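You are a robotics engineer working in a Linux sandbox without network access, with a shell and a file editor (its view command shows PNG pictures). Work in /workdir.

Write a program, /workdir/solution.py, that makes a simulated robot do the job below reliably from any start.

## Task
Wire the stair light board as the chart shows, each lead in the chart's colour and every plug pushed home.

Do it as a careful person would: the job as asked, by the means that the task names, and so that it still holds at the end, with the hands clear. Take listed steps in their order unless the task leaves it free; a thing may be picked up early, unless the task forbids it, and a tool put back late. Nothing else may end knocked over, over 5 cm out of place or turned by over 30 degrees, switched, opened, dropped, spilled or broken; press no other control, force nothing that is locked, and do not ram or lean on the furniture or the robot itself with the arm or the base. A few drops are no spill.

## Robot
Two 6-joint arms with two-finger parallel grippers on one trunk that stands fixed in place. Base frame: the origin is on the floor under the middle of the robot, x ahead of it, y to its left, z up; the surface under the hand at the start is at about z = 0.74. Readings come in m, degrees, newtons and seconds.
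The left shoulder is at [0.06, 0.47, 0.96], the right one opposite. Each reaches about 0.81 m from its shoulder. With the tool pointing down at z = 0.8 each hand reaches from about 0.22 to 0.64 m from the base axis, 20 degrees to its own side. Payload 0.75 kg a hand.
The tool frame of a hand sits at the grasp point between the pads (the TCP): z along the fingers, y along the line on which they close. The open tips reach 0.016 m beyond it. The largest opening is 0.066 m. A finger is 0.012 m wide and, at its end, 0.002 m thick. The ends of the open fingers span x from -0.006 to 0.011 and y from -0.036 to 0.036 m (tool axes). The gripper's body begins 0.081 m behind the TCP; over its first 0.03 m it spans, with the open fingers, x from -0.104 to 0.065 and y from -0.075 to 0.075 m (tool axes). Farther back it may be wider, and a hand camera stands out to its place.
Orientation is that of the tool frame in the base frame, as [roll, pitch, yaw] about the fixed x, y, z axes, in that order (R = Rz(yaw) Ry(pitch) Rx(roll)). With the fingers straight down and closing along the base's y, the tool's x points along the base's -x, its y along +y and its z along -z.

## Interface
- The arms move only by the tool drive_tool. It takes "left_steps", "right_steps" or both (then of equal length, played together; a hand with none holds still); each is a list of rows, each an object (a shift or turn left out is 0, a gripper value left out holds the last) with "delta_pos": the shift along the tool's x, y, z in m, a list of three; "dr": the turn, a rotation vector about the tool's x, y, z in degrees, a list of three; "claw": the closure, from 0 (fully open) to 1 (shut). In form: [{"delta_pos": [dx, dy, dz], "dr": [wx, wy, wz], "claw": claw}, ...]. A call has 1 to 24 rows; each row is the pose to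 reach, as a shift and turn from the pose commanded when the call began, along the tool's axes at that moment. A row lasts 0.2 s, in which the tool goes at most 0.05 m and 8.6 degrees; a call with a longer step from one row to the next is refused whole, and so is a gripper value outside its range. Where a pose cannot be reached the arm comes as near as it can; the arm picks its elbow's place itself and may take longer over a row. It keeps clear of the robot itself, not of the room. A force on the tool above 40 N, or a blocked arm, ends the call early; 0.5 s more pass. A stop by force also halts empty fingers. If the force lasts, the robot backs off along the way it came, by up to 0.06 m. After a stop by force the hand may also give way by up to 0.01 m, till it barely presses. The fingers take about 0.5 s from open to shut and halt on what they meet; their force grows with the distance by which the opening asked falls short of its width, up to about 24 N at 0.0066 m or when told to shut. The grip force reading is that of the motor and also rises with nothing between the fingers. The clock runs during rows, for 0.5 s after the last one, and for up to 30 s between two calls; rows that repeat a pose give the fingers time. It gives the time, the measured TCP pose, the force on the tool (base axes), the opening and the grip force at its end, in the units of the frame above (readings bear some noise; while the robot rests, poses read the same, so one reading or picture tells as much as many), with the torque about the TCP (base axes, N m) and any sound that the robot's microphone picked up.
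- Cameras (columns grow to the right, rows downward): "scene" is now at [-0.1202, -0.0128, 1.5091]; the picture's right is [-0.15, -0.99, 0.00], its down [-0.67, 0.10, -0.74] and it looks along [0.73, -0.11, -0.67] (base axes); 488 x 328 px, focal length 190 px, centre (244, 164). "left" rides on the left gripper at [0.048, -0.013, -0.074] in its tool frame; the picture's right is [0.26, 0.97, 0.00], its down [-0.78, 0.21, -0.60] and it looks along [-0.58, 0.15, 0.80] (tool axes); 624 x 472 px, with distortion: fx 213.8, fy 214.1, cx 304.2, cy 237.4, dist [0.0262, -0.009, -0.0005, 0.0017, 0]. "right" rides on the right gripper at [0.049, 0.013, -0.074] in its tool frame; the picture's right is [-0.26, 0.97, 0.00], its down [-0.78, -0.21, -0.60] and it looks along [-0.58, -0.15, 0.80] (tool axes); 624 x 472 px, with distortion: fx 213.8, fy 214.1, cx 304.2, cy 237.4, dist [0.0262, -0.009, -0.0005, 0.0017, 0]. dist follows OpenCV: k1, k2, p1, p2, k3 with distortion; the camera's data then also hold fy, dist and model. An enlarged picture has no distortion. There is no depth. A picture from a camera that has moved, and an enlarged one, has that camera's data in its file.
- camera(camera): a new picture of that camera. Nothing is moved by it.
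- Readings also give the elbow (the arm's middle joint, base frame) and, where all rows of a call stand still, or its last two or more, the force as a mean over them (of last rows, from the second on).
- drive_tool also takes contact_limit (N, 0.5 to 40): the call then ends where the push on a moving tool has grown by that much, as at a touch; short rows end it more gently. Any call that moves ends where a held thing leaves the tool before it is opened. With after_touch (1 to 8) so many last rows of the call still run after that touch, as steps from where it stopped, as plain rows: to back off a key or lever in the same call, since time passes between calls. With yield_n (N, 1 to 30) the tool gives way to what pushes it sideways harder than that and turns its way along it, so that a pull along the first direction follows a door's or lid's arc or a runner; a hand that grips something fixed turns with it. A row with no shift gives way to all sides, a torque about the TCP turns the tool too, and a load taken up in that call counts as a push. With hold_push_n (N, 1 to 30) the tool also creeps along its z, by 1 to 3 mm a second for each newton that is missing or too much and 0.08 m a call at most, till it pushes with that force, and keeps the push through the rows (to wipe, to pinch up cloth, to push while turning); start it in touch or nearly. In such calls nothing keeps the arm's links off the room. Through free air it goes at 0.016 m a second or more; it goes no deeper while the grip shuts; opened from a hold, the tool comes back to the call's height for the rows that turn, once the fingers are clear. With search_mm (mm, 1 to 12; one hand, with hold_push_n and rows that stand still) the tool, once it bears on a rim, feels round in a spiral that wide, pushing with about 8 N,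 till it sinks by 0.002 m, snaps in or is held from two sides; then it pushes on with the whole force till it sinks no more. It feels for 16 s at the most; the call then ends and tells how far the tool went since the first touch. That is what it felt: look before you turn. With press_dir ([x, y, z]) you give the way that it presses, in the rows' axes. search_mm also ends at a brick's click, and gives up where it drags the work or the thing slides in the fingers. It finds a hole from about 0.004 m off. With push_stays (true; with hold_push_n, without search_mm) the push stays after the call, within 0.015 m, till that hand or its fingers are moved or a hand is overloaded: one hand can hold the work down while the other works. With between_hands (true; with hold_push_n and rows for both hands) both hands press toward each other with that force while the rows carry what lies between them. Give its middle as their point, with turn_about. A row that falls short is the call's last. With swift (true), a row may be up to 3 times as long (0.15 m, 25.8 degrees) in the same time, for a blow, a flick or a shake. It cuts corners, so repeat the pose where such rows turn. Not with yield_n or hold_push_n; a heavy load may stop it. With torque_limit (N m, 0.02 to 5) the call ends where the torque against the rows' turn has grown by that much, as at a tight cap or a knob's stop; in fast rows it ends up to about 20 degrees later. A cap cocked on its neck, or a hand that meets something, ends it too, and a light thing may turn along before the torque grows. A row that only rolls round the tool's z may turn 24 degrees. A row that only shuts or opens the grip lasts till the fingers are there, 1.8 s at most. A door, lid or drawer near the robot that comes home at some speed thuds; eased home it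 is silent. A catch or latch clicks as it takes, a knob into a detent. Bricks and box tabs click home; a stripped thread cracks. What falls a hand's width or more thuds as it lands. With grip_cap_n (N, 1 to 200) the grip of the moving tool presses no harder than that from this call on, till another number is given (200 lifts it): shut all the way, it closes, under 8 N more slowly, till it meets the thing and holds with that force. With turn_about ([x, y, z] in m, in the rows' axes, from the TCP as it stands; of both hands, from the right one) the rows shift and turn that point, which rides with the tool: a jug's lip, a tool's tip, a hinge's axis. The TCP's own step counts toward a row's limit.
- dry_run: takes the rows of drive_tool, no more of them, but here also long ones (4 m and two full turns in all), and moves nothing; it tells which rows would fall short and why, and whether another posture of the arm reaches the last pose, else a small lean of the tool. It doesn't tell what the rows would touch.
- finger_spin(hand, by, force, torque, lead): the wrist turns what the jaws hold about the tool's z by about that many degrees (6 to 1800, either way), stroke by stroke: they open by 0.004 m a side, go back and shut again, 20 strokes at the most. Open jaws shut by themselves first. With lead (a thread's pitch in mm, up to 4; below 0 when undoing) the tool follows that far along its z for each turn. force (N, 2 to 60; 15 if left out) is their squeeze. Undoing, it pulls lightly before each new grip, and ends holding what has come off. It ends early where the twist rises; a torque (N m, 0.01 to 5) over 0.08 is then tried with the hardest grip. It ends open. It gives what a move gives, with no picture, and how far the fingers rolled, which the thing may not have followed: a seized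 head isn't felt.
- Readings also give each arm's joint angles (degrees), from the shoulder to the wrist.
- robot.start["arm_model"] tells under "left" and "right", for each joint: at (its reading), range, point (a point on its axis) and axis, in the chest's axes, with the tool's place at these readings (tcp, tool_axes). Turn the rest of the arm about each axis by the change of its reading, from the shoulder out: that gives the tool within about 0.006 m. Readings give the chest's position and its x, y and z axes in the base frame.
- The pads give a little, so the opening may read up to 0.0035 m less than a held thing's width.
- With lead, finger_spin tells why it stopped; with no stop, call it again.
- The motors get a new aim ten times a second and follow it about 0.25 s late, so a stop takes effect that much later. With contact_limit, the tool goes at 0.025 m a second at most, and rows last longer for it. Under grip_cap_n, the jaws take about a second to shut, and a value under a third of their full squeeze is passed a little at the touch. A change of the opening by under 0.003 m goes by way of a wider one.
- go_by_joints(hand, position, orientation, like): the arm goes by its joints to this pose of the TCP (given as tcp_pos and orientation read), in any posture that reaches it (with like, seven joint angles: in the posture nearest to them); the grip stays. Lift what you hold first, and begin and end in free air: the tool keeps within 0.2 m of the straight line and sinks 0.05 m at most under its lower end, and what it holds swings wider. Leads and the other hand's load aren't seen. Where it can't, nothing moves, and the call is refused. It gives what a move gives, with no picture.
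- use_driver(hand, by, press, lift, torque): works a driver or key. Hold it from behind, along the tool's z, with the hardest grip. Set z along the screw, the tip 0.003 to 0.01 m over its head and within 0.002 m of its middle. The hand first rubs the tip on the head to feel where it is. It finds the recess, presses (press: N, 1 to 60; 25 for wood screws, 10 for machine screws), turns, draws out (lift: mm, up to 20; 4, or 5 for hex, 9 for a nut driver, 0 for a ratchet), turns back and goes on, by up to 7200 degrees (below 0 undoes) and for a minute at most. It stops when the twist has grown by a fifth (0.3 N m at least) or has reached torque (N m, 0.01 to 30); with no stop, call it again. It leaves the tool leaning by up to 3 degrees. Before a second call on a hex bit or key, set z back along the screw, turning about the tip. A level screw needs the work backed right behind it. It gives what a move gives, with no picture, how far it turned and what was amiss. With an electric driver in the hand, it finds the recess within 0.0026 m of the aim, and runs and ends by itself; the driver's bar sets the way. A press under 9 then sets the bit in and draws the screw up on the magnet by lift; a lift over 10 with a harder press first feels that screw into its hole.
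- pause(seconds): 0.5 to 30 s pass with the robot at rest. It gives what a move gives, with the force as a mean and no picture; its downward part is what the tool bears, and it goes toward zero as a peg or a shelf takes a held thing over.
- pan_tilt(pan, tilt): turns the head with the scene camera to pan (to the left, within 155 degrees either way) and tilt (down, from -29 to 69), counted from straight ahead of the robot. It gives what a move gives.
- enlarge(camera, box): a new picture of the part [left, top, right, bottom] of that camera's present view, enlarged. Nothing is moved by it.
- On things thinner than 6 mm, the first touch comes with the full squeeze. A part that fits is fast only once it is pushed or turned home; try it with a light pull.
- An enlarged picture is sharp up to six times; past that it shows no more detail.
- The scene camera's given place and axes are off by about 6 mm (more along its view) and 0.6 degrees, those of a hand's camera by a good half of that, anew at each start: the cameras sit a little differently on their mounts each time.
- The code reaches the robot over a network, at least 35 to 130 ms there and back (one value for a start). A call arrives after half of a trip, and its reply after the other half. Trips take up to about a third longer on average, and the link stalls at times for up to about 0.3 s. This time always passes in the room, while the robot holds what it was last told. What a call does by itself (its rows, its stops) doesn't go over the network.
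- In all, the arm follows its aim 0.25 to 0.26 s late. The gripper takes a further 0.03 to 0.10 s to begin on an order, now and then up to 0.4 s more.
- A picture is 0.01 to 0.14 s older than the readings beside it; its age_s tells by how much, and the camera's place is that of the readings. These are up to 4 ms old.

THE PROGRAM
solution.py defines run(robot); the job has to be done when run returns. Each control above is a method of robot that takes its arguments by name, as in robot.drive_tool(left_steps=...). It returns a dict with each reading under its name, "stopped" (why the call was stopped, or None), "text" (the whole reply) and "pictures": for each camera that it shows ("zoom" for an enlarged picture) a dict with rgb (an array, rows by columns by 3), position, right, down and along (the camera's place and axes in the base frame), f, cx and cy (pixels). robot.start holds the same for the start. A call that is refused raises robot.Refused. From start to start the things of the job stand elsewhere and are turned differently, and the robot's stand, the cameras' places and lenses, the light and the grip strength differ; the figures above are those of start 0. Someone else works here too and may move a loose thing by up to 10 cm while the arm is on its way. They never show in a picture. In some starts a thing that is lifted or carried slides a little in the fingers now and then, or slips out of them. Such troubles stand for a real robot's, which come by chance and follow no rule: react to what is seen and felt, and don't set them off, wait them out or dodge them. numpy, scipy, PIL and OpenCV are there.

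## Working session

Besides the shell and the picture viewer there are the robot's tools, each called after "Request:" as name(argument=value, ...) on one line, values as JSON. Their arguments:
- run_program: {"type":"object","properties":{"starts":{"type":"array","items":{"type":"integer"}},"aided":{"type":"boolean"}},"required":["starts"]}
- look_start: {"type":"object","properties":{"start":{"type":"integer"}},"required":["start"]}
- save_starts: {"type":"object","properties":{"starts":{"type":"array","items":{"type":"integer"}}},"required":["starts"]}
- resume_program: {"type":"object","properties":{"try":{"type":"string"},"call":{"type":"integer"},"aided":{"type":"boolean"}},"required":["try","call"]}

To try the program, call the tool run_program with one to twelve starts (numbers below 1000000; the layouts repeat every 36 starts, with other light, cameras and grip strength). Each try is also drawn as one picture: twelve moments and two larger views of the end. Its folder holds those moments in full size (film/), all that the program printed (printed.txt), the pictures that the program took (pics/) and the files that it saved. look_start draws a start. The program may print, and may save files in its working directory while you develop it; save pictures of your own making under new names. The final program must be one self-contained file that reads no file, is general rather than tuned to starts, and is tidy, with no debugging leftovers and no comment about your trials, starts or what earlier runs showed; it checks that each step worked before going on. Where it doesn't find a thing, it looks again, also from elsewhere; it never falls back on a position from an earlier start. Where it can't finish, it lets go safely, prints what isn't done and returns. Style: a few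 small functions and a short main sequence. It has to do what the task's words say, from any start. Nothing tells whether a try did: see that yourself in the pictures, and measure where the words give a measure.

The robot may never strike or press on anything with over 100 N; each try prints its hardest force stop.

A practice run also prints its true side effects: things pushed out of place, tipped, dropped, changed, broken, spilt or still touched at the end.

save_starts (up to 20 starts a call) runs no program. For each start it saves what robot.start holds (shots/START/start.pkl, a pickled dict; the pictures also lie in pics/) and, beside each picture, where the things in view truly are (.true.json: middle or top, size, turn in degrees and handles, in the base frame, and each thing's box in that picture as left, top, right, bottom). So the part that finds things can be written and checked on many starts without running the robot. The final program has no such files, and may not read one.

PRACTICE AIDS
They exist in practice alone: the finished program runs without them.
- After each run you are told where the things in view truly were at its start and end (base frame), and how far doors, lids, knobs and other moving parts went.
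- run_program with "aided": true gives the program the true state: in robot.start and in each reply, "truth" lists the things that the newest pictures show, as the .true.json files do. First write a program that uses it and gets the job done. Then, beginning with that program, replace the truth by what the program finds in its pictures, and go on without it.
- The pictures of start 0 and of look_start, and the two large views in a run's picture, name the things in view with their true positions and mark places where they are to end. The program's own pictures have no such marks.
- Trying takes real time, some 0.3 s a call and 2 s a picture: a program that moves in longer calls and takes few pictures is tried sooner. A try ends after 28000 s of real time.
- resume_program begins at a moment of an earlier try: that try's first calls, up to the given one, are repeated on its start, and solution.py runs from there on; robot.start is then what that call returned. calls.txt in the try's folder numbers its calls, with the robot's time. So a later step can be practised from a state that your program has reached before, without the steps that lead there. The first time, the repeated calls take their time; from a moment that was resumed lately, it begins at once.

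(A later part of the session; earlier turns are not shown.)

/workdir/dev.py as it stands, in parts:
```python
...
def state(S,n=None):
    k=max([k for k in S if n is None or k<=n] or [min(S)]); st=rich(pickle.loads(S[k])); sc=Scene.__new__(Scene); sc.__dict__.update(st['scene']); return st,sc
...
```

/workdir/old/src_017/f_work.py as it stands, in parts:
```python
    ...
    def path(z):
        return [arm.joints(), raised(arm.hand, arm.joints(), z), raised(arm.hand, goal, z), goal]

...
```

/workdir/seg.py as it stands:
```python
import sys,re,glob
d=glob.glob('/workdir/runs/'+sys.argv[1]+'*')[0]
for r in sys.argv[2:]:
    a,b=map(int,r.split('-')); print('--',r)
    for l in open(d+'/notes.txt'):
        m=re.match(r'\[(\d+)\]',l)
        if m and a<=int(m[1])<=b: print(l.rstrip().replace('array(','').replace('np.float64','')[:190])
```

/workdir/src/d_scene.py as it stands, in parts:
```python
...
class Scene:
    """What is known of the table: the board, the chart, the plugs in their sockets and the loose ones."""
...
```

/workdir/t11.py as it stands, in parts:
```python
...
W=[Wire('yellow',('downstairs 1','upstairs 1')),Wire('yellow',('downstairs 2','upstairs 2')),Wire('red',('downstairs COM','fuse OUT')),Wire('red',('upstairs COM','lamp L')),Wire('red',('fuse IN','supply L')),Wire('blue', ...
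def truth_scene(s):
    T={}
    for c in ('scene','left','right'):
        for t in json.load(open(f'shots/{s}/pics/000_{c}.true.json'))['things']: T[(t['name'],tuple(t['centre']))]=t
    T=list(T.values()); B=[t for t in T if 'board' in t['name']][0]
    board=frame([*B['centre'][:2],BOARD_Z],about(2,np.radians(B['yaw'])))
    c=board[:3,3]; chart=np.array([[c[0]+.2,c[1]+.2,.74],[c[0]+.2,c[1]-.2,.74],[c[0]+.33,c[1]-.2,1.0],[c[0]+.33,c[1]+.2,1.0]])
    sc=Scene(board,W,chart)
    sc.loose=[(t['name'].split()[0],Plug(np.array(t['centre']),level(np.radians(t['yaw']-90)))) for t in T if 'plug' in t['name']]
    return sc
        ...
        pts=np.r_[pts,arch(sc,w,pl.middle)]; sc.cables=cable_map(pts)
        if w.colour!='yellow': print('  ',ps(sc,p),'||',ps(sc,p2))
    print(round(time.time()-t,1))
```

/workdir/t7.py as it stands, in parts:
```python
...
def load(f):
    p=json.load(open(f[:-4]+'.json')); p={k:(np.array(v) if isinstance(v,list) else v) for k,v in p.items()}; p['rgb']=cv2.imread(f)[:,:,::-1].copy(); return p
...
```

```bash
cd /workdir; python3 - <<'E'
s=open('t11.py').read()
s=s.replace("def truth_scene(s):\n","def truth_scene(s):\n    if os.path.exists(f'runs/021_start{s}'):\n        o=state(pickle.load(open(f'runs/021_start{s}/snaps.pkl','rb')),0)[1]; sc=Scene(o.board,W,o.chart); sc.loose=o.loose; return sc\n")
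open('t11.py','w').write(s)
E
(python3 t11.py 014523 16 22 0 8 7 > v/o1.txt &  python3 t11.py 012345 16 22 0 8 7 > v/o2.txt; wait); cat v/o1.txt v/o2.txt
```

```text
start 16 [ 0.3204 -0.057 ] 12
   7.5 l th60 (0.6) -> supply L b40 sw-30 (6.5) L[61. -1.] || 4.7 l th70 (1.7) -> fuse IN b40 sw-45 (2.0)
   8.4 r th60 (0.5) -> supply N b40 sw30 (7.4) L[105.  -1.] || 3.7 r th80 (0.1) -> lamp N b40 sw45 (1.8)
   4.6 l th60 (0.6) -> down COM b45 sw15 (3.8) L[-247.   50.] || 4.3 l th90 (1.0) -> fuse OUT b40 sw-15 (0.5)
   4.5 r th60 (0.5) -> up COM b45 sw0 (3.7) L[237.  76.] || 4.8 r th90 (1.0) -> lamp L b40 sw15 (1.0)
50.4
start 22 [ 0.3835 -0.0622] 12
   2.6 l th60 (0.6) -> fuse IN b45 sw-15 (1.8) L[ 22. -63.] || 2.0 r th80 (0.2) -> supply L b55 sw30 (1.1)
   6.5 r th80 (0.2) -> supply N b40 sw0 (4.5) L[96.  6.] || 2.8 r th80 (0.6) -> lamp N b40 sw15 (0.3)
   3.7 l th60 (0.7) -> fuse OUT b50 sw15 (2.9) L[-256.   12.] || 4.2 l th90 (0.9) -> down COM b55 sw-30 (1.2)
   3.9 r th60 (0.5) -> up COM b45 sw0 (3.1) L[247.  47.] || 3.5 r th90 (0.9) -> lamp L b50 sw0 (0.8)
63.2
start 0 [ 0.4993 -0.0729] 12
   3.2 l th80 (0.3) -> fuse IN b55 sw-15 (2.3) L[ -25. -185.] || 2.8 r th90 (1.0) -> supply L b55 sw0 (0.4)
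   3.1 r th60 (0.6) -> supply N b50 sw0 (2.4) L[106.  -2.] || 1.6 r th80 (0.2) -> lamp N b55 sw0 (0.6)
   5.1 l th90 (0.6) -> fuse OUT b55 sw15 (3.2) L[-249.   22.] || 4.4 l th90 (1.0) -> down COM b55 sw-30 (1.2)
   4.3 r th60 (0.7) -> up COM b45 sw15 (3.3) L[238.  74.] || 3.3 r th90 (1.2) -> lamp L b55 sw0 (0.7)
70.2
start 8 [0.5222 0.0773] 12
   3.7 l th90 (0.3) -> fuse IN b55 sw0 (2.0) L[ 22. -63.] || 2.3 l th80 (0.2) -> supply L b55 sw15 (0.6)
   3.7 r th60 (0.8) -> supply N b45 sw15 (2.6) L[ -15. -202.] || 4.2 l th100 (0.1) -> lamp N b55 sw30 (1.2)
   5.4 l th90 (0.6) -> fuse OUT b55 sw0 (3.5) L[-256.   11.] || 5.7 l th90 (1.0) -> down COM b55 sw-45 (2.4)
   4.5 r th70 (0.4) -> lamp L b50 sw-15 (3.6) L[252.  19.] || 5.2 r th90 (1.4) -> up COM b55 sw30 (1.5)
67.9
start 7 [0.4644 0.0373] 12
   2.4 l th60 (0.6) -> fuse IN b50 sw0 (1.7) L[ 21. -59.] || 2.4 l th80 (0.2) -> supply L b55 sw15 (0.6)
   4.8 r th80 (0.4) -> supply N b55 sw-15 (3.8) L[122. -21.] || 1.6 r th80 (0.3) -> lamp N b55 sw0 (0.6)
   4.8 l th90 (0.1) -> fuse OUT b55 sw15 (3.3) L[-258.    8.] || 5.3 l th90 (1.0) -> down COM b55 sw-45 (2.1)
   3.9 r th60 (0.6) -> lamp L b45 sw-15 (3.1) L[250.  22.] || 4.3 r th90 (1.0) -> up COM b55 sw30 (1.2)
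72.4
start 16 [ 0.3204 -0.057 ] 12
   4.5 l th60 (0.6) -> down COM b50 sw0 (3.8) L[-30. -44.] || 2.5 l th80 (0.2) -> fuse OUT b40 sw-15 (0.5)
   4.2 r th60 (0.5) -> up COM b45 sw-15 (3.4) L[249.  36.] || 4.8 r th90 (1.0) -> lamp L b40 sw15 (1.0)
   9.6 l th60 (0.6) -> supply L b30 sw-30 (8.0) L[61. -1.] || 7.9 r th70 (1.1) -> fuse IN b40 sw45 (3.4)
   11.3 r th60 (0.5) -> supply N b40 sw30 (10.3) L[70. 22.] || 9.1 r th70 (5.1) -> lamp N b30 sw45 (2.2)
51.8
start 22 [ 0.3835 -0.0622] 12
   2.1 l th60 (0.6) -> down COM b50 sw-15 (1.4) L[-50. -67.] || 1.3 l th80 (0.2) -> fuse OUT b55 sw0 (0.4)
   2.2 r th60 (0.5) -> up COM b45 sw0 (1.5) L[ 28. -41.] || 1.9 r th80 (0.1) -> lamp L b50 sw0 (0.8)
   3.5 l th60 (0.7) -> fuse IN b50 sw-15 (2.7) L[ 22. -63.] || 2.7 r th80 (0.2) -> supply L b40 sw30 (0.8)
   9.7 r th80 (0.2) -> lamp N b40 sw15 (7.7) L[-11. -31.] || 7.6 r th70 (3.4) -> supply N b30 sw-15 (1.1)
62.7
start 0 [ 0.4993 -0.0729] 12
   3.2 l th80 (0.3) -> down COM b55 sw0 (2.2) L[-31. -45.] || 3.3 r th90 (1.1) -> fuse OUT b55 sw-15 (0.8)
   2.6 r th60 (0.7) -> up COM b45 sw15 (1.7) L[ 46. -64.] || 1.6 r th80 (0.2) -> lamp L b55 sw0 (0.7)
   4.3 l th90 (0.6) -> fuse IN b55 sw0 (2.3) L[ 13. -36.] || 1.6 r th80 (0.5) -> supply L b55 sw0 (0.4)
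   3.1 r th60 (0.6) -> supply N b50 sw15 (2.3) L[ -27. -197.] || 3.1 r th90 (1.0) -> lamp N b55 sw0 (0.6)
68.8
start 8 [0.5222 0.0773] 12
   3.8 l th90 (0.3) -> down COM b55 sw-15 (2.1) L[-50. -67.] || 1.3 l th80 (0.2) -> fuse OUT b55 sw0 (0.4)
   3.5 r th70 (0.4) -> up COM b55 sw15 (2.9) L[ 28. -42.] || 4.0 l th100 (0.5) -> lamp L b55 sw15 (1.2)
   3.9 l th90 (0.6) -> fuse IN b55 sw0 (2.0) L[ 22. -63.] || 2.3 l th80 (0.2) -> supply L b55 sw15 (0.6)
   4.0 r th70 (0.4) -> lamp N b50 sw15 (3.2) L[  58. -202.] || 4.8 l th90 (1.1) -> supply N b55 sw45 (2.1)
68.4
start 7 [0.4644 0.0373] 12
   2.2 l th60 (0.6) -> down COM b50 sw-15 (1.5) L[-47. -64.] || 1.3 l th80 (0.2) -> fuse OUT b55 sw0 (0.4)
   2.4 r th60 (0.6) -> up COM b50 sw0 (1.8) L[ 30. -45.] || 2.4 r th80 (0.9) -> lamp L b55 sw0 (0.8)
   3.5 l th90 (0.1) -> fuse IN b55 sw0 (2.0) L[ 21. -59.] || 2.4 l th80 (0.2) -> supply L b55 sw15 (0.6)
   5.3 r th80 (0.4) -> supply N b55 sw-15 (4.2) L[ -49. -185.] || 4.6 l th90 (1.3) -> lamp N b55 sw30 (1.2)
67.9
```

```bash
cd /workdir; sed -i "s/if w.colour!='yellow': print/print/" t11.py; (python3 t11.py 450123 16 22 0 > v/o1.txt &  python3 t11.py 045123 16 22 0 > v/o2.txt; wait); cat v/o1.txt v/o2.txt; python3 - <<'E'
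import json,glob
xs=[]
for s in range(36):
    T=[t for c in ('scene','left','right') for t in json.load(open(f'/workdir/shots/{s}/pics/000_{c}.true.json'))['things'] if 'board' in t['name']]
    if T: xs.append((round(T[0]['centre'][0],2),s))
print(sorted(xs))
E
```

```text
start 16 [ 0.3204 -0.057 ] 12
   4.9 l th60 (0.6) -> fuse IN b40 sw-45 (3.9) L[-12.  -1.] || 3.7 r th80 (0.2) -> supply L b40 sw45 (1.7)
   4.8 r th60 (0.5) -> supply N b40 sw30 (3.8) L[29. 32.] || 3.7 r th80 (0.1) -> lamp N b40 sw45 (1.8)
   2.3 l th70 (0.4) -> down 1 b55 sw0 (1.6) L[59. 64.] || 1.6 r th80 (0.2) -> up 1 b50 sw15 (0.4)
   5.6 r th60 (0.6) -> up 2 b50 sw30 (4.9) L[-49. -10.] || 4.0 l th80 (2.7) -> down 2 b55 sw-15 (0.6)
   4.6 l th60 (0.6) -> down COM b45 sw15 (3.8) L[-247.   50.] || 4.3 l th90 (1.0) -> fuse OUT b40 sw-15 (0.5)
   4.5 r th60 (0.5) -> up COM b45 sw0 (3.7) L[237.  76.] || 4.8 r th90 (1.0) -> lamp L b40 sw15 (1.0)
68.5
start 22 [ 0.3835 -0.0622] 12
   2.3 l th60 (0.6) -> fuse IN b45 sw-15 (1.5) L[  7. -25.] || 2.0 r th80 (0.2) -> supply L b55 sw30 (1.1)
   3.5 r th80 (0.2) -> supply N b40 sw15 (1.6) L[18. 32.] || 2.3 r th80 (0.2) -> lamp N b40 sw15 (0.3)
   2.9 l th70 (0.7) -> down 1 b50 sw-15 (1.7) L[48. 35.] || 1.7 r th80 (0.3) -> up 1 b50 sw15 (0.4)
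   5.5 r th70 (0.3) -> up 2 b50 sw30 (4.8) L[-59.  19.] || 3.8 l th100 (0.4) -> down 2 b55 sw-30 (1.2)
   3.7 l th60 (0.7) -> fuse OUT b50 sw15 (2.9) L[-256.   12.] || 4.2 l th90 (0.9) -> down COM b55 sw-30 (1.2)
   3.9 r th60 (0.5) -> up COM b45 sw0 (3.1) L[247.  47.] || 3.5 r th90 (0.9) -> lamp L b50 sw0 (0.8)
75.9
start 0 [ 0.4993 -0.0729] 12
   2.4 l th80 (0.3) -> fuse IN b55 sw0 (1.4) L[ 13. -36.] || 1.6 r th80 (0.5) -> supply L b55 sw0 (0.4)
   1.9 r th60 (0.6) -> supply N b50 sw0 (1.1) L[71. 21.] || 1.7 r th80 (0.3) -> lamp N b55 sw0 (0.6)
   7.3 l th100 (0.9) -> down 1 b55 sw-15 (4.1) L[41. 25.] || 4.7 r th90 (1.9) -> up 1 b55 sw30 (1.4)
   11.2 r th90 (0.3) -> up 2 b55 sw45 (9.5) L[-50.  -8.] || 9.0 r th70 (4.7) -> down 2 b30 sw0 (1.4)
   5.1 l th90 (0.6) -> fuse OUT b55 sw15 (3.2) L[-249.   22.] || 4.4 l th90 (1.0) -> down COM b55 sw-30 (1.2)
   4.3 r th60 (0.7) -> up COM b45 sw15 (3.3) L[238.  74.] || 3.3 r th90 (1.2) -> lamp L b55 sw0 (0.7)
78.6
start 16 [ 0.3204 -0.057 ] 12
   1.9 l th70 (0.4) -> down 1 b55 sw0 (1.2) L[42. 26.] || 1.3 r th80 (0.2) -> up 1 b55 sw0 (0.4)
   5.0 l th60 (0.6) -> fuse IN b40 sw-45 (4.0) L[-12.  -1.] || 3.7 r th80 (0.2) -> supply L b40 sw45 (1.7)
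   5.5 r th60 (0.5) -> supply N b40 sw30 (4.5) L[29. 32.] || 3.7 r th80 (0.1) -> lamp N b40 sw45 (1.8)
   5.6 r th60 (0.6) -> up 2 b50 sw30 (4.9) L[-49. -10.] || 4.0 l th80 (2.7) -> down 2 b55 sw-15 (0.6)
   4.6 l th60 (0.6) -> down COM b45 sw15 (3.8) L[-247.   50.] || 4.3 l th90 (1.0) -> fuse OUT b40 sw-15 (0.5)
   4.5 r th60 (0.5) -> up COM b45 sw0 (3.7) L[237.  76.] || 4.8 r th90 (1.0) -> lamp L b40 sw15 (1.0)
68.0
start 22 [ 0.3835 -0.0622] 12
   2.5 l th70 (0.7) -> down 1 b50 sw-15 (1.3) L[48. 35.] || 1.4 r th80 (0.3) -> up 1 b55 sw0 (0.4)
   2.3 l th60 (0.6) -> fuse IN b45 sw-15 (1.5) L[  7. -25.] || 2.0 r th80 (0.2) -> supply L b55 sw30 (1.1)
   4.1 r th80 (0.2) -> supply N b40 sw15 (2.1) L[59. 26.] || 2.3 r th80 (0.1) -> lamp N b40 sw15 (0.3)
   5.5 r th70 (0.3) -> up 2 b50 sw30 (4.8) L[-59.  19.] || 3.8 l th100 (0.4) -> down 2 b55 sw-30 (1.2)
   3.7 l th60 (0.7) -> fuse OUT b50 sw15 (2.9) L[-256.   12.] || 4.2 l th90 (0.9) -> down COM b55 sw-30 (1.2)
   3.9 r th60 (0.5) -> up COM b45 sw0 (3.1) L[247.  47.] || 3.5 r th90 (0.9) -> lamp L b50 sw0 (0.8)
78.1
start 0 [ 0.4993 -0.0729] 12
   5.1 r th90 (0.3) -> up 1 b55 sw15 (3.4) L[  9. -17.] || 3.4 r th80 (1.1) -> down 1 b55 sw-15 (1.0)
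   2.4 l th80 (0.3) -> fuse IN b55 sw0 (1.4) L[ 13. -36.] || 1.6 r th80 (0.5) -> supply L b55 sw0 (0.4)
   2.0 r th60 (0.6) -> supply N b50 sw0 (1.3) L[106.  -2.] || 1.6 r th80 (0.2) -> lamp N b55 sw0 (0.6)
   9.1 l th100 (0.9) -> down 2 b55 sw-30 (5.9) L[58. 15.] || 4.5 r th90 (0.9) -> up 2 b55 sw45 (2.2)
   5.1 l th90 (0.6) -> fuse OUT b55 sw15 (3.2) L[-249.   22.] || 4.4 l th90 (1.0) -> down COM b55 sw-30 (1.2)
   4.3 r th60 (0.7) -> up COM b45 sw15 (3.3) L[238.  74.] || 3.3 r th90 (1.2) -> lamp L b55 sw0 (0.7)
76.8
[(0.38, 6), (0.39, 22), (0.43, 5), (0.47, 26), (0.48, 13), (0.49, 10), (0.49, 24), (0.5, 0), (0.5, 34), (0.52, 8), (0.54, 29)]
```

```bash
cd /workdir; python3 seg.py 021_start8 416-440; python3 seg.py 021_start0 500-549;  python3 seg.py 021_start22 424-469 | cut -c1-150
```

```text
-- 416-440
[416] snap 3 loose 9 standing 9 home t 579.9
[416] LANDED ([ 71.9, -54.3,   6. ]), (170.4), (-24.0))
[416] PLAN 5.3 left [0.466 0.007 0.782] th60 g8 (4.0) -> supply L b50 sw15 (0.4)
[419] locate [-0.5 -1.4 -0.2] [-0.44 -0.9  -0.  ] 0.97 TRUE d[-0. -1.  0.] z0.782 tilt 90/90
[427] at grasp [ 1.9 -0.9 -1.9]
[428] gripped 0.0103 [ 2.3  0.  19.4] th 60 piv [ 4.3 -7.8]
[431] held [ 2.3  0.2 19.6] th 59 piv [ 4.5 -7.9] [0.82, 0.53, 0.8] TRUE d[ 0. -1. -0.] z0.813 tilt 10/9
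[431] socket [ 1.1 -4.  -0.4] 1.0 tip [-3.   2.4 10.9]
[432] over [ 1.8 -0.2  3.3] [-0.9  0.5 -0. ]
[433] set in [-2.1 -6.5 -0. ] TRUE d[ 0. -1.  0.] z0.802 tilt 10/9
[434] set in [-1.7 -7.8 -0.2] TRUE d[ 1. -1. -0.] z0.802 tilt 11/8
[435] set in [-2.7 -6.7 -0.1] TRUE d[ 1. -1. -0.] z0.802 tilt 9/9
[436] STOPPED stopped in row 1 (left hand): the held thing left the tool; the commanded pose is now the measured one
[439] vaulted 0.2
[439] TROUBLE the left hand does not hold the plug
-- 500-549
[502] over [ 1.3 -2.8  7.7] [-0.6  0.8 -0. ]
[503] set in [ 1.3 -1.1 -2.6] TRUE d[ 0. -4. -2.] z0.796 tilt 36/34
[510] vaulted -0.4
[511] held [ 3.8  0.2 16.5] th 51 piv [ 4.8 -3.8] [0.82, 0.87, 0.8, 0.6, 0.62, 0.55] TRUE d[ 0. -3. -2.] z0.798 tilt 3/4
[511] stood [ 1.6 -1.8 -4.7] 4.0
[512] push 1 [ 0.2 -0.1 31.4] 2.4 [-1.4, 1.6, -7.9] TRUE d[ 0. -3. -1.] z0.800 tilt 2/2
[513] push 4 [ 0.2 -0.2 31.6] 2.2 [-5.1, 7.3, 2.5] TRUE d[-0. -3. -1.] z0.800 tilt 2/2
[514] held [ 3.7  0.2 16.6] th 49 piv [ 4.9 -3.9] [0.77, 0.75, 0.75] TRUE d[-1. -3. -1.] z0.800 tilt 2/4
[514] pushed False 2.1
[515] pull 0 [ 2.7 -2.4 16.8] [4.8, -5.8, -6.3]
[519] held [ 3.6  0.2 17. ] th 49 piv [ 5.1 -4.2] [0.91, 0.55, 0.89] TRUE d[ 1. -3. -2.] z0.816 tilt 5/7
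[519] socket [ 0.3 -0.2 -0.2] 1.0 tip [ 1.3 -1.  13.8]
[523] over [ 2.3 -2.1  8. ] [-0.2  1.  -0. ]
[524] set in [ 1.3 -0.9 -1. ] TRUE d[-0. -4. -1.] z0.801 tilt 4/6
[525] set in [ 1.3 -1.7 -1.7] TRUE d[-0. -3. -2.] z0.801 tilt 4/7
[526] set in [ 0.4 -0.2 -2.9] TRUE d[-0. -4. -1.] z0.799 tilt 8/7
[526] stood [ 0.4 -0.2 -2.9] 7.0
[527] push 1 [-0.9  1.3 32.6] 1.4 [-0.1, 0.5, -6.4] TRUE d[-0. -3. -2.] z0.801 tilt 6/3
[528] push 4 [ 0.1  0.  34.4] -0.4 [-4.0, 3.3, 2.6] TRUE d[-0. -3. -2.] z0.803 tilt 6/3
[529] held [ 3.2  0.2 17.5] th 46 piv [ 5.4 -4.6] [0.89, 0.87, 0.84] TRUE d[ 0. -4. -1.] z0.802 tilt 6/6
[529] pushed False -0.5
[530] pull 0 [ 1.6 -2.2 16.9] [4.8, -4.6, -6.0]
[532] held [ 3.3  0.8 17.6] th 44 piv [ 5.6 -4.3] [0.79, 0.75, 0.75] TRUE d[ 1. -4. -2.] z0.817 tilt 9/12
[532] socket [ 0.1 -0.3  0.6] 1.0 tip [ 2.1 -0.5 14.1]
[534] over [0.1 1.3 2.4] [ 0. -1. -0.]
[535] set in [ 0.9 -0.1 -0.4] TRUE d[ 2. -3. -2.] z0.802 tilt 9/12
[536] set in [ 1.4 -0.9 -1. ] TRUE d[ 1. -3. -2.] z0.802 tilt 9/12
[537] set in [ 0.8 -2.5 -3.1] TRUE d[ 0. -4. -2.] z0.800 tilt 9/12
[541] vaulted 0.9
[542] held [ 3.5  0.3 17.1] th 52 piv [ 4.8 -4.6] [0.95, 0.93, 0.93, 0.95, 0.93, 0.93] TRUE d[ 1. -4. -2.] z0.801 tilt 3/3
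[542] stood [ 1.1 -1.1 -2.6] 3.0
[543] push 1 [ 0.3 -0.6 29.9] 3.9 [-2.3, 4.4, -2.2] TRUE d[ 0. -4. -2.] z0.799 tilt 2/2
[544] push 4 [ 0.5 -0.9 29.5] 4.4 [-4.5, 5.7, 1.3] TRUE d[ 0. -4. -2.] z0.799 tilt 1/1
[545] push 8 [ 0.5 -0.8 29. ] 4.9 [0.2, -1.0, 6.2] TRUE d[ 0. -4. -2.] z0.798 tilt 1/2
[546] push 11 [ 0.4 -0.8 25.7] 8.1 [0.8, -1.1, 6.5] TRUE d[ 0. -4. -2.] z0.795 tilt 1/2
[547] push 14 [ 0.7 -0.9 23.1] 10.7 [-4.9, 5.0, 12.6] TRUE d[ 0. -4. -2.] z0.793 tilt 1/2
[548] HEARD snap
[548] push 17 [ 1.  -0.9 18.9] 14.9 [-3.3, 2.4, 13.3] TRUE d[ 1. -4. -2.] z0.789 tilt 1/2
[549] pushed True 15.0
-- 424-469
[424] locate [-0.6  0.5  0.9] [-0.43 -0.9  -0.  ] 0.97 TRUE d[-0. -1.  0.] z0.782 tilt 90/90
[426] at grasp [ 0.3  0.9 -0. ]
[427] gripped 0.0104 [ 6.9 -0.  11.3] th 80 piv [ 4.5 -0.1]
[430] held [ 6.2 -0.2 11.7] th 74 piv [ 3.9 -0.1] [0.67, 0.01, 0.65, 0.59, 0.4, 0.53, 0.54, 0.41, -0.05, 0.54, 0.3, 0.56, 0.18, 0.28, 0.32, 0.48, 0.36
[430] socket [1.4 0.7 1.1] 0.98 tip [-2.8  1.1  8.5]
[432] over [1.1 1.9 3.4] [-0.3 -1.  -0. ]
[433] set in [-4.1  5.7 -0.8] TRUE d[-1. -0.  1.] z0.798 tilt 36/29
[434] set in [-4.1  5.8 -0.8] TRUE d[-1. -0.  1.] z0.798 tilt 36/29
[435] set in [-4.5  5.4 -1.2] TRUE d[-1. -1.  1.] z0.798 tilt 35/29
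[441] vaulted 0.1
[442] held [1.1 0.5 9.9] th 52 piv [-1.5 -0.4] [0.76, 0.1, 0.72, 0.71, 0.12, 0.69] TRUE d[-1. -2.  1.] z0.801 tilt 17/7
[442] stood [-2.2 -2.4 -0.7] 7.0
[443] push 1 [-3.3  9.  33.2] -5.7 [1.7, 1.4, 3.3] TRUE d[-2. -2.  1.] z0.808 tilt 13/3
[444] push 4 [-8.6  7.3 33.3] -5.9 [3.9, 5.7, -7.1] TRUE d[-2. -1.  1.] z0.808 tilt 13/3
[445] held [ 0.3  0.2 11.5] th 60 piv [-1.4 -1.9] [0.56, 0.54, 0.54, 0.48, 0.7, 0.47, 0.56, 0.43, 0.16, 0.66, 0.45, 0.5, 0.24, 0.48, 0.7, 0.47, 0.38, 
[445] pushed False -5.9
[446] pull 0 [-11.3   8.1  12.7] [2.2, 1.5, -6.6]
[449] held [ 0.5  0.3 10.9] th 59 piv [-1.5 -1.3] [0.86, 0.84, 0.84] TRUE d[ 0. -1.  0.] z0.817 tilt 17/14
[449] socket [ 0.2 -0.1 -0. ] 1.0 tip [ 1.2 -0.9 15.3]
[453] over [-11.8  12.6  14. ] [-0.2 -1.  -0. ]
[454] set in [-3.3  3.6  0. ] TRUE d[-1.  0.  1.] z0.801 tilt 17/14
[455] set in [-3.   3.9 -0.3] TRUE d[-2. -1.  1.] z0.801 tilt 16/14
[456] set in [-2.4  4.1 -0.7] TRUE d[-1. -1.  1.] z0.801 tilt 16/13
[460] vaulted -5.2
[461] held [-1.4  0.5  6.7] th 30 piv [-5.2 -1.5] [0.78, 0.76, 0.76, 0.51, 0.21, 0.48] TRUE d[-1. -2.  0.] z0.795 tilt 13/14
[461] stood [-1.3  1.  -6.3] 14.0
[462] push 1 [-2.3  1.9 18.6] 4.9 [-2.3, -5.9, -4.4] TRUE d[-2. -1.  2.] z0.796 tilt 4/9
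[463] push 4 [-2.4  2.3 19.6] 3.9 [2.4, -1.3, -0.2] TRUE d[-2. -1.  2.] z0.797 tilt 3/8
[464] push 8 [-2.   2.6 19.5] 4.1 [-0.1, -0.4, 2.4] TRUE d[-2. -0.  2.] z0.797 tilt 4/7
[465] push 11 [-1.6  2.6 18. ] 5.7 [-0.2, -2.4, 4.8] TRUE d[-2. -0.  2.] z0.795 tilt 4/6
[466] push 14 [-1.6  3.  16.8] 6.9 [1.7, -3.8, 9.4] TRUE d[-2. -1.  2.] z0.794 tilt 4/6
[467] push 17 [-1.7  2.9 15.4] 8.2 [0.6, -5.9, 13.5] TRUE d[-2. -1.  2.] z0.793 tilt 4/6
[468] HEARD snap
[468] push 20 [-1.5  2.5 12.1] 11.5 [2.5, -2.1, 12.8] TRUE d[-2. -0.  3.] z0.789 tilt 4/6
[469] pushed True 12.3
```

```bash
cd /workdir; ls; wc -l src/*.py; cat build.py; cat src/a_head.py
```

```text
brief.sh
build.py
cal_res.pkl
dev.py
e1.py
e2.py
heldset.py
mont.py
old
pics
runs
seg.py
shots
show.py
solution.py
src
start0
sub.py
t1.py
t10.py
t11.py
t12.py
t13.py
t14.py
t15.py
t16.py
t17.py
t18.py
t19.py
t2.py
t20.py
t21.py
t22.py
t22b.py
t23.py
t24.py
t25.py
t26.py
t27.py
t28.py
t3.py
t4.py
t5.py
t6.py
t7.py
t8.py
t9.py
tools_sheet.py
v
wall.py
  167 src/a_head.py
  244 src/b_vision.py
  243 src/c_arm.py
  237 src/d_scene.py
  217 src/e_plan.py
  314 src/f_work.py
  148 src/g_main.py
    1 src/x_lim.py
    7 src/x_swing.py
   73 src/z_dev.py
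 1651 total
import sys,glob,base64,zlib,re
parts=[open(f).read() for f in sorted(glob.glob('src/[a-h]_*.py'))]
args=sys.argv[1:]
if args and args[0]=='final':
    src='\n'.join(parts); src=re.sub(r'(?m)^ *(note|snap)\(.*\n','',src); src=re.sub(r'\n{4,}','\n\n\n',src)
else:
    src='\n'.join(parts)+open('src/z_dev.py').read()
    for a in args:
        if a.endswith('.pkl'): src+='\nSNAP=%r\n'%base64.b64encode(zlib.compress(open(a,'rb').read())).decode()
        else: src+=open(a).read()
compile(src,'solution.py','exec'); open('solution.py','w').write(src)
"""Wire the stair light board as its chart shows.

The hands and cameras are first calibrated on the board's sockets. Then each plug is picked up,
tipped in the fingers until it can stand upright under a slanting hand, lined up with its socket
by the hand's camera and pushed home.
"""
import copy
import itertools
from contextlib import suppress
from typing import NamedTuple

import cv2
import numpy as np
from scipy.optimize import least_squares
from scipy.spatial.transform import Rotation

UP = np.array([0.0, 0.0, 1.0])
HANDS = ('left', 'right')
TABLE_Z, BOARD_Z = 0.74, 0.776

# The board in its own frame: x to its right, y to its back, z up from the middle of its face.
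BOARD_HALF = np.array([0.18, 0.12])
DISC_RADIUS = 0.0086
SOCKETS = {name: np.array([u, v, 0]) / 1000 for name, (u, v) in {
    'downstairs 1': (-58, 92), 'upstairs 1': (58, 92),
    'downstairs 2': (-58, 44), 'upstairs 2': (58, 44),
    'downstairs COM': (-130, 22), 'upstairs COM': (130, 22),
    'fuse OUT': (-150, -45), 'lamp L': (150, -45),
    'fuse IN': (-95, -88), 'lamp N': (95, -88),
    'supply L': (-22, -88), 'supply N': (22, -88)}.items()}
SOCKET_POINTS = np.array(list(SOCKETS.values()))

# A plug: a round body with the pin at its front and the cable at its back.
RADIUS, BODY, PIN = 0.006, 0.030, 0.014
BODY_PROFILE = ((0.015, 0.0049), (0.014, 0.006), (-0.0141, 0.006), (-0.015, 0.0051))


class Trouble(Exception):
    """A step did not work."""


# ---------------------------------------------------------------- geometry

def unit(v):
    return v / np.linalg.norm(v, axis=-1, keepdims=True)


def turn(vector):
    return Rotation.from_rotvec(vector).as_matrix()


def turn_of(matrix):
    return Rotation.from_matrix(matrix).as_rotvec()


def about(axis, angle):
    c, s = np.cos(angle), np.sin(angle)
    i, j = (axis + 1) % 3, (axis + 2) % 3
    matrix = np.eye(3)
    matrix[i, i], matrix[i, j], matrix[j, i], matrix[j, j] = c, -s, s, c
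    return matrix


def frame(position, axes):
    pose = np.eye(4)
    pose[:3, :3], pose[:3, 3] = axes, position
    return pose


def nudge(six):
    return frame(six[:3], turn(six[3:]))


def apply(pose, points):
    return points @ pose[:3, :3].T + pose[:3, 3]


def shifted(pose, shift):
    return frame(pose[:3, 3] + shift, pose[:3, :3])


def level(azimuth):
    return np.array([np.cos(azimuth), np.sin(azimuth), 0.0])


def azimuth_of(vector):
    return np.arctan2(vector[1], vector[0])


def wrapped(angle):
    return (angle + np.pi) % (2 * np.pi) - np.pi


def angle_between(a, b):
    return np.arccos(np.clip(unit(a) @ unit(b), -1, 1))


def square_to(direction):
    """Two unit vectors at right angles to the direction and to each other."""
    first = unit(np.cross(direction, np.eye(3)[np.argmin(np.abs(direction))]))
    return np.array([first, np.cross(direction, first)])


inv = np.linalg.inv
norm = np.linalg.norm


# ---------------------------------------------------------------- kinematics

SHOULDER = np.array([0.06, -0.47, 0.96])
UPPER_ARM, UPPER_BEND, FOREARM, HAND_LENGTH = 0.30594, np.radians(11.31), 0.3, 0.1998
JOINT_LOW = np.radians([-170, -100, 20, -170, -100, -174])
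JOINT_HIGH = np.radians([170, 68, 170, 170, 122, 174])
TOOL_AXES = about(1, np.pi / 2)
MIRROR = {'right': np.diag([1.0, 1, 1, 1]), 'left': np.diag([1.0, -1, 1, 1])}


def forward(hand, q):
    """The tool's pose at these joint angles."""
    fore = about(2, q[0]) @ about(1, q[1] + q[2] - np.pi / 2)
    elbow = SHOULDER + UPPER_ARM * about(2, q[0]) @ about(1, q[1] + UPPER_BEND)[:, 2]
    axes = fore @ about(0, q[3]) @ about(1, q[4]) @ about(0, q[5]) @ TOOL_AXES
    pose = frame(elbow + FOREARM * fore[:, 0] + HAND_LENGTH * axes[:, 2], axes)
    return MIRROR[hand] @ pose @ MIRROR[hand]


def inverse(hand, pose):
    """The joint angles for this pose, the elbow up; beyond reach, those of the straight arm."""
    pose = MIRROR[hand] @ pose @ MIRROR[hand]
    wrist = pose[:3, 3] - HAND_LENGTH * pose[:3, 2] - SHOULDER
    span = np.clip(norm(wrist), 0.05, UPPER_ARM + FOREARM - 1e-6)
    pan, dip = np.arctan2(wrist[1], wrist[0]), np.arctan2(norm(wrist[:2]), wrist[2])
    upper = dip - np.arccos((span ** 2 + UPPER_ARM ** 2 - FOREARM ** 2) / (2 * span * UPPER_ARM))
    fore = dip + np.arccos((span ** 2 + FOREARM ** 2 - UPPER_ARM ** 2) / (2 * span * FOREARM))
    w = (about(2, pan) @ about(1, fore - np.pi / 2)).T @ pose[:3, :3] @ TOOL_AXES.T
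    roll = np.arctan2(np.copysign(1, -w[2, 0]) * w[1, 0], abs(w[2, 0]))
    w = about(0, -roll) @ w
    return np.array([pan, upper - UPPER_BEND, fore - upper + UPPER_BEND,
                     roll, np.arctan2(-w[2, 0], w[0, 0]), np.arctan2(-w[1, 2], w[1, 1])])


def leeway(q):
    """How far, in degrees, the joints are from their limits and from the straight elbow."""
    return np.degrees(min((q - JOINT_LOW).min(), (JOINT_HIGH - q).min()))


def joint_step(hand, q, now, axes, point, place, weight=0.08, rather=0):
    """The change of the joints that brings a point of the tool to a place and the tool to these axes.

    Where that leaves the change open, as at a straight wrist, it is the one that is `rather` wanted.
    """
    def gap(pose, to_axes, to_place):
        return np.r_[to_place - apply(pose, point), weight * turn_of(to_axes @ pose[:3, :3].T)]

    here = forward(hand, q)
    nearby = [forward(hand, q + 1e-5 * change) for change in np.eye(6)]
    slopes = np.array([gap(here, pose[:3, :3], apply(pose, point)) for pose in nearby]) / 1e-5
    return np.linalg.solve(slopes @ slopes.T + 4e-5 * np.eye(6), slopes @ gap(now, axes, place) + 4e-5 * rather)


def joints_near(hand, seed, axes, point, place):
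    """Joint angles near to the seed that put a point of the tool at a place, with about these axes."""
    q = seed
    for _ in range(12):
        change = joint_step(hand, q, forward(hand, q), axes, point, place, 0.03, (seed - q) * [0, 0, 0, 1, 0, 0])
        q = np.clip(q + change / max(1, norm(change) / 0.25), JOINT_LOW, JOINT_HIGH)
    return q
```

```bash
cd /workdir; cat src/b_vision.py
```

```text
# ---------------------------------------------------------------- pictures

class View:
    """A picture without distortion and the pose of the camera that took it."""

    def __init__(self, picture, pose):
        self.rgb, self.pose = picture['rgb'], pose
        self.f, self.centre = picture['f'], np.array([picture['cx'], picture['cy']]) - 0.5

    def project(self, points, pose=None):
        local = apply(inv(self.pose if pose is None else pose), points)
        return self.f * local[..., :2] / np.maximum(local[..., 2:], 1e-4) + self.centre

    def ray(self, pixels):
        flat = (pixels - self.centre) / self.f
        return np.concatenate([flat, np.ones_like(flat[..., :1])], -1) @ self.pose[:3, :3].T

    def on_level(self, pixels, z):
        ray = self.ray(pixels)
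        return self.pose[:3, 3] + ray * (z - self.pose[2, 3]) / ray[..., 2:]

    def pixel_size(self, point):
        return apply(inv(self.pose), point)[2] / self.f

    def shows(self, pixels):
        return np.all((pixels > 1) & (pixels < np.array(self.rgb.shape[1::-1]) - 2), axis=-1)

    def sample(self, pixels, image=None):
        pixels = np.clip(pixels, -9, 9999).astype(np.float32)
        return cv2.remap(self.rgb if image is None else image, pixels, None, cv2.INTER_LINEAR)

    def flatten(self, plane, half, step):
        """The picture laid onto the x-y plane of a frame, and the place of each pixel in it."""
        x, y = np.meshgrid(np.arange(-half[0], half[0], step), np.arange(-half[1], half[1], step))
        places = np.dstack([x, y, np.zeros_like(x)])
        return self.sample(self.project(apply(plane, places))), places


def camera_pose(picture):
    axes = np.array([picture['right'], picture['down'], picture['along']]).T
    return frame(picture['position'], turn(turn_of(axes)))


def disc(diameter):
    size = max(1, int(diameter) | 1)
    return cv2.getStructuringElement(cv2.MORPH_ELLIPSE, (size, size))


def colour_mask(rgb, colour):
    r, g, b = np.moveaxis(rgb.astype(np.float32), -1, 0)
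    if colour == 'red':
        mask = (r > 1.5 * np.maximum(g, b) + 15) & (g < 1.6 * b + 20)
    elif colour == 'yellow':
        mask = (np.minimum(r, g) > 1.55 * b + 15) & (g > 0.6 * r) & (r > 0.85 * g)
    else:
        mask = (b > 1.3 * g + 6) & (b > 1.6 * r + 25)
    return mask.astype(np.uint8)


def colour_strength(rgb, colour):
    weights = {'red': (1, -0.5, -0.5), 'yellow': (0.5, 0.5, -1), 'blue': (-1, 0, 1)}[colour]
    return rgb.astype(np.float32) @ np.array(weights, np.float32)


def find_edges(view, image, pixels, normals, reach, inside=None):
    """Where the image falls off most steeply along each normal, and how steeply."""
    steps = np.arange(-reach - 2, reach + 2.01, 0.5)
    line = pixels[:, None] + steps[None, :, None] * normals[:, None]
    profile = view.sample(line, image)
    fall = cv2.GaussianBlur(profile[:, :-2] - profile[:, 2:], (5, 1), 1.0)
    score = fall * np.exp(-0.5 * (steps[1:-1] / (reach + 1)) ** 2)
    if inside is not None:
        score = score * (view.sample(line - 2.5 * normals[:, None], inside)[:, 1:-1] > 0.5)
    best = 1 + np.argmax(score[:, 1:-1], axis=1)
    rows = np.arange(len(best))
    a, b, c = fall[rows, best - 1], fall[rows, best], fall[rows, best + 1]
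    offset = steps[best + 1] + 0.5 * np.clip(0.5 * (a - c) / np.minimum(a - 2 * b + c, -1e-3), -1, 1)
    found = pixels + offset[:, None] * normals
    return found, np.where(view.shows(found) & (score[rows, best] > 0), b, 0)


# ---------------------------------------------------------------- finding the board

def dark_discs(view, plane, half, step=0.0007):
    """The middles, in the plane's frame, of dark round spots about the size of a socket."""
    flat, places = view.flatten(plane, half, step)
    grey = flat.max(axis=2)
    white = cv2.morphologyEx(grey, cv2.MORPH_CLOSE, np.ones((int(0.03 / step),) * 2))
    dark = ((grey < 0.6 * white) & (white > 70)).astype(np.uint8)
    dark = cv2.morphologyEx(dark, cv2.MORPH_OPEN, disc(0.003 / step))
    spots = []
    for outline in cv2.findContours(dark, cv2.RETR_EXTERNAL, cv2.CHAIN_APPROX_NONE)[0]:
        area = cv2.contourArea(outline)
        if 0.55 < area * step ** 2 / (np.pi * DISC_RADIUS ** 2) < 1.6:
            middle, (short, long), _ = cv2.fitEllipse(outline)
            if short > 0.68 * long and abs(area / (np.pi / 4 * short * long) - 1) < 0.035:
                spots.append(places[0, 0] + step * np.array([*middle, 0]))
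    return np.array(spots).reshape(-1, 3)


def vivid(rgb):
    return (np.ptp(rgb, axis=-1) > 0.42 * rgb.max(axis=-1)).astype(np.uint8)


def coloured_dots(view, plane, half, step=0.0007):
    """The middles, in the plane's frame, of the dots with which the chart draws its plugs."""
    flat, places = view.flatten(plane, half, step)
    depth = step * cv2.distanceTransform(vivid(flat), cv2.DIST_L2, 5)
    peaks = (depth > 0.0052) & (depth > cv2.dilate(depth, disc(0.016 / step)) - 0.001)
    count, labels, _, middles = cv2.connectedComponentsWithStats(peaks.astype(np.uint8))
    return np.array([places[0, 0] + step * np.array([*middles[n], 0]) for n in range(1, count)
                     if depth[labels == n].max() < 0.0105]).reshape(-1, 3)


def match_sockets(spots, yaws, farthest):
    """The turn and shift of the socket pattern that fits the spots best."""
    best, most = np.eye(4), 0
    for yaw in np.radians(yaws):
        pattern = SOCKET_POINTS @ about(2, yaw).T
        shifts = (spots[:, None] - pattern).reshape(-1, 3)
        gaps = norm(spots[None, :, None] - pattern[None, None] - shifts[:, None, None], axis=-1)
        scores = np.exp(-(gaps.min(axis=2) / 0.012) ** 2).sum(axis=1) - norm(shifts, axis=1)
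        scores[norm(shifts, axis=1) > farthest] = 0
        if scores.size and scores.max() > most:
            best, most = frame(shifts[scores.argmax()], about(2, yaw)), scores.max()
    return best


def sight_sockets(view, plane, find_spots, farthest, yaws=(-5, 0, 5)):
    """The pose of the socket pattern as this picture shows it, the sockets seen and their pixels; or None."""
    plane = plane @ match_sockets(find_spots(view, plane, BOARD_HALF + farthest), yaws, farthest)
    for gate in (0.018, 0.008, 0.003):
        spots = find_spots(view, plane, BOARD_HALF + 0.01, 0.0005)
        gaps = norm(spots[:, None] - SOCKET_POINTS, axis=-1)
        near = gaps.min(axis=1) < gate
        if near.sum() < 5:
            return None
        points = SOCKET_POINTS[gaps.argmin(axis=1)[near]]
        pixels = view.project(apply(plane, spots[near]))

        def misfit(six):
            return np.r_[(view.project(apply(plane @ nudge(six), points)) - pixels).ravel(), six[3:]]

        fit = least_squares(misfit, np.zeros(6), loss='soft_l1')
        plane = plane @ nudge(fit.x)
    return (plane, points, pixels) if np.abs(fit.fun).max() < 1.5 else None


# ---------------------------------------------------------------- finding plugs

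class Plug(NamedTuple):
    """The middle of a plug's body and the way that its pin points."""
    middle: np.ndarray
    way: np.ndarray

    @property
    def tip(self):
        return self.middle + (BODY / 2 + PIN) * self.way

    def moved(self, pose):
        return Plug(apply(pose, self.middle), pose[:3, :3] @ self.way)

    def changed(self, five):
        return Plug(self.middle + five[:3], unit(self.way + five[3:] @ square_to(self.way)))


def stands(plug):
    return plug.way[2] < -0.93


def silhouette(view, plug):
    """Points on the outline of a plug, from its middle, and their outward normals in the picture."""
    side = unit(np.cross(plug.way, view.pose[:3, 3] - plug.middle))
    angles = np.linspace(0, 2 * np.pi, 60, endpoint=False)
    ring = np.outer(np.cos(angles), side) + np.outer(np.sin(angles), np.cross(plug.way, side))
    corners = np.concatenate([along * plug.way + radius * ring for along, radius in BODY_PROFILE])
    hull = cv2.convexHull(view.project(plug.middle + corners).astype(np.float32), returnPoints=False)[:, 0]
    corners = corners[np.r_[hull, hull[0]]]
    sides = np.diff(view.project(plug.middle + corners), axis=0)
    lengths = norm(sides, axis=1) * np.where(np.abs(np.diff(corners @ plug.way)) > BODY / 2, 0.4, 1)
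    stations = np.interp((np.arange(100) + 0.5) / 100 * lengths.sum(), np.r_[0, np.cumsum(lengths)],
                         np.arange(len(corners)))
    index = stations.astype(int)
    points = corners[index] + (stations - index)[:, None] * np.diff(corners, axis=0)[index]
    bare = np.abs(points @ side) > np.where(points @ plug.way > 0, 0.0024, 0.0042)
    points, tangents = points[bare], sides[index[bare]]
    for sign in (-1, 1):
        sleeve = np.linspace(-0.0185 * plug.way + sign * 0.0035 * side, -0.0245 * plug.way + sign * 0.00265 * side, 8)
        points = np.r_[points, sleeve]
        tangents = np.r_[tangents, np.gradient(view.project(plug.middle + sleeve), axis=0)]
    normals = unit(tangents)[:, ::-1] * [1, -1]
    outward = view.project(plug.middle + points) - view.project(plug.middle)
    return points, normals * np.sign(np.sum(normals * outward, axis=1))[:, None]


def fit_outline(view, image, inside, outline, guess, prior, slack):
    """Fit a round thing's outline to where the image falls off; also gives the share of it that fits."""
    thing = guess
    for reach in slack * np.array([1, 0.7, 0.4, 0.2, 0.1, 0.05]) / view.pixel_size(guess.middle):
        points, normals = outline(thing)
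        found, fall = find_edges(view, image, view.project(thing.middle + points), normals, max(1.5, reach), inside)

        def misfit(five):
            new = thing.changed(five)
            moved = new.middle + points + np.cross(np.cross(thing.way, new.way), points)
            gaps = np.sum((view.project(moved) - found) * normals, axis=1)[fall > 3] / max(0.4, 0.2 * reach)
            return np.r_[np.sign(gaps) * np.sqrt(np.log1p(gaps ** 2)), prior(new), five * [30, 30, 30, 1, 1]]

        fit = least_squares(misfit, np.zeros(5), x_scale=[1e-3, 1e-3, 1e-3, 0.05, 0.05], max_nfev=12)
        thing = thing.changed(fit.x)
    return thing, np.sum(np.abs(fit.fun[:np.sum(fall > 3)]) < 1.4) / max(len(points), 30)


def fit_plug(view, colour, guess, prior, tool=None):
    """Fit a plug to the picture; with the tool's pose, allow for what the fingers hide and shade."""
    def outline(plug):
        points, normals = silhouette(view, plug)
        if tool is None:
            return points - 0.45 * view.pixel_size(plug.middle) * normals @ view.pose[:3, :2].T, normals
        local, eye = apply(inv(tool), plug.middle + points), apply(inv(tool), view.pose[:3, 3])
        x, y, z = np.linspace(local, (local + eye) / 2, 20).T
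        hidden = np.any((np.abs(y) > 0.0056) & (z < 0.017) & (np.abs(x - 0.0025) < 0.0113 - 0.13 * z), axis=1)
        return points[~hidden], normals[~hidden]

    rgb = view.rgb if tool is None else view.rgb * (180 / (view.rgb.max(axis=2, keepdims=True) + np.float32(30)))
    inside = colour_mask(rgb, colour).astype(np.float32)
    return fit_outline(view, colour_strength(rgb, colour), inside, outline, guess, prior, 0.004)


def fit_socket(view, guess, slack=0.005):
    """The middle of the socket's dark disc near the guess, and the share of its rim that was seen."""
    ring = DISC_RADIUS * np.array([level(angle) for angle in np.linspace(0, 2 * np.pi, 60, endpoint=False)])

    def outline(socket):
        pixels = view.project(socket.middle + ring)
        normals = unit(np.roll(pixels, 1, axis=0) - np.roll(pixels, -1, axis=0))[:, ::-1] * [1, -1]
        return ring, normals * np.sign(np.sum(normals * (pixels - pixels.mean(axis=0)), axis=1))[:, None]

    grey = view.rgb.max(axis=2).astype(np.float32)
    white = np.percentile(view.sample(view.project(guess + 2 * ring)[None], grey), 70)
    socket, share = fit_outline(view, -np.minimum(grey, white), (grey < 0.5 * white).astype(np.float32), outline,
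                                Plug(guess, UP), lambda s: [(s.middle[2] - guess[2]) / 0.0005, *s.way[:2] * 500], slack)
    return socket.middle, share
```

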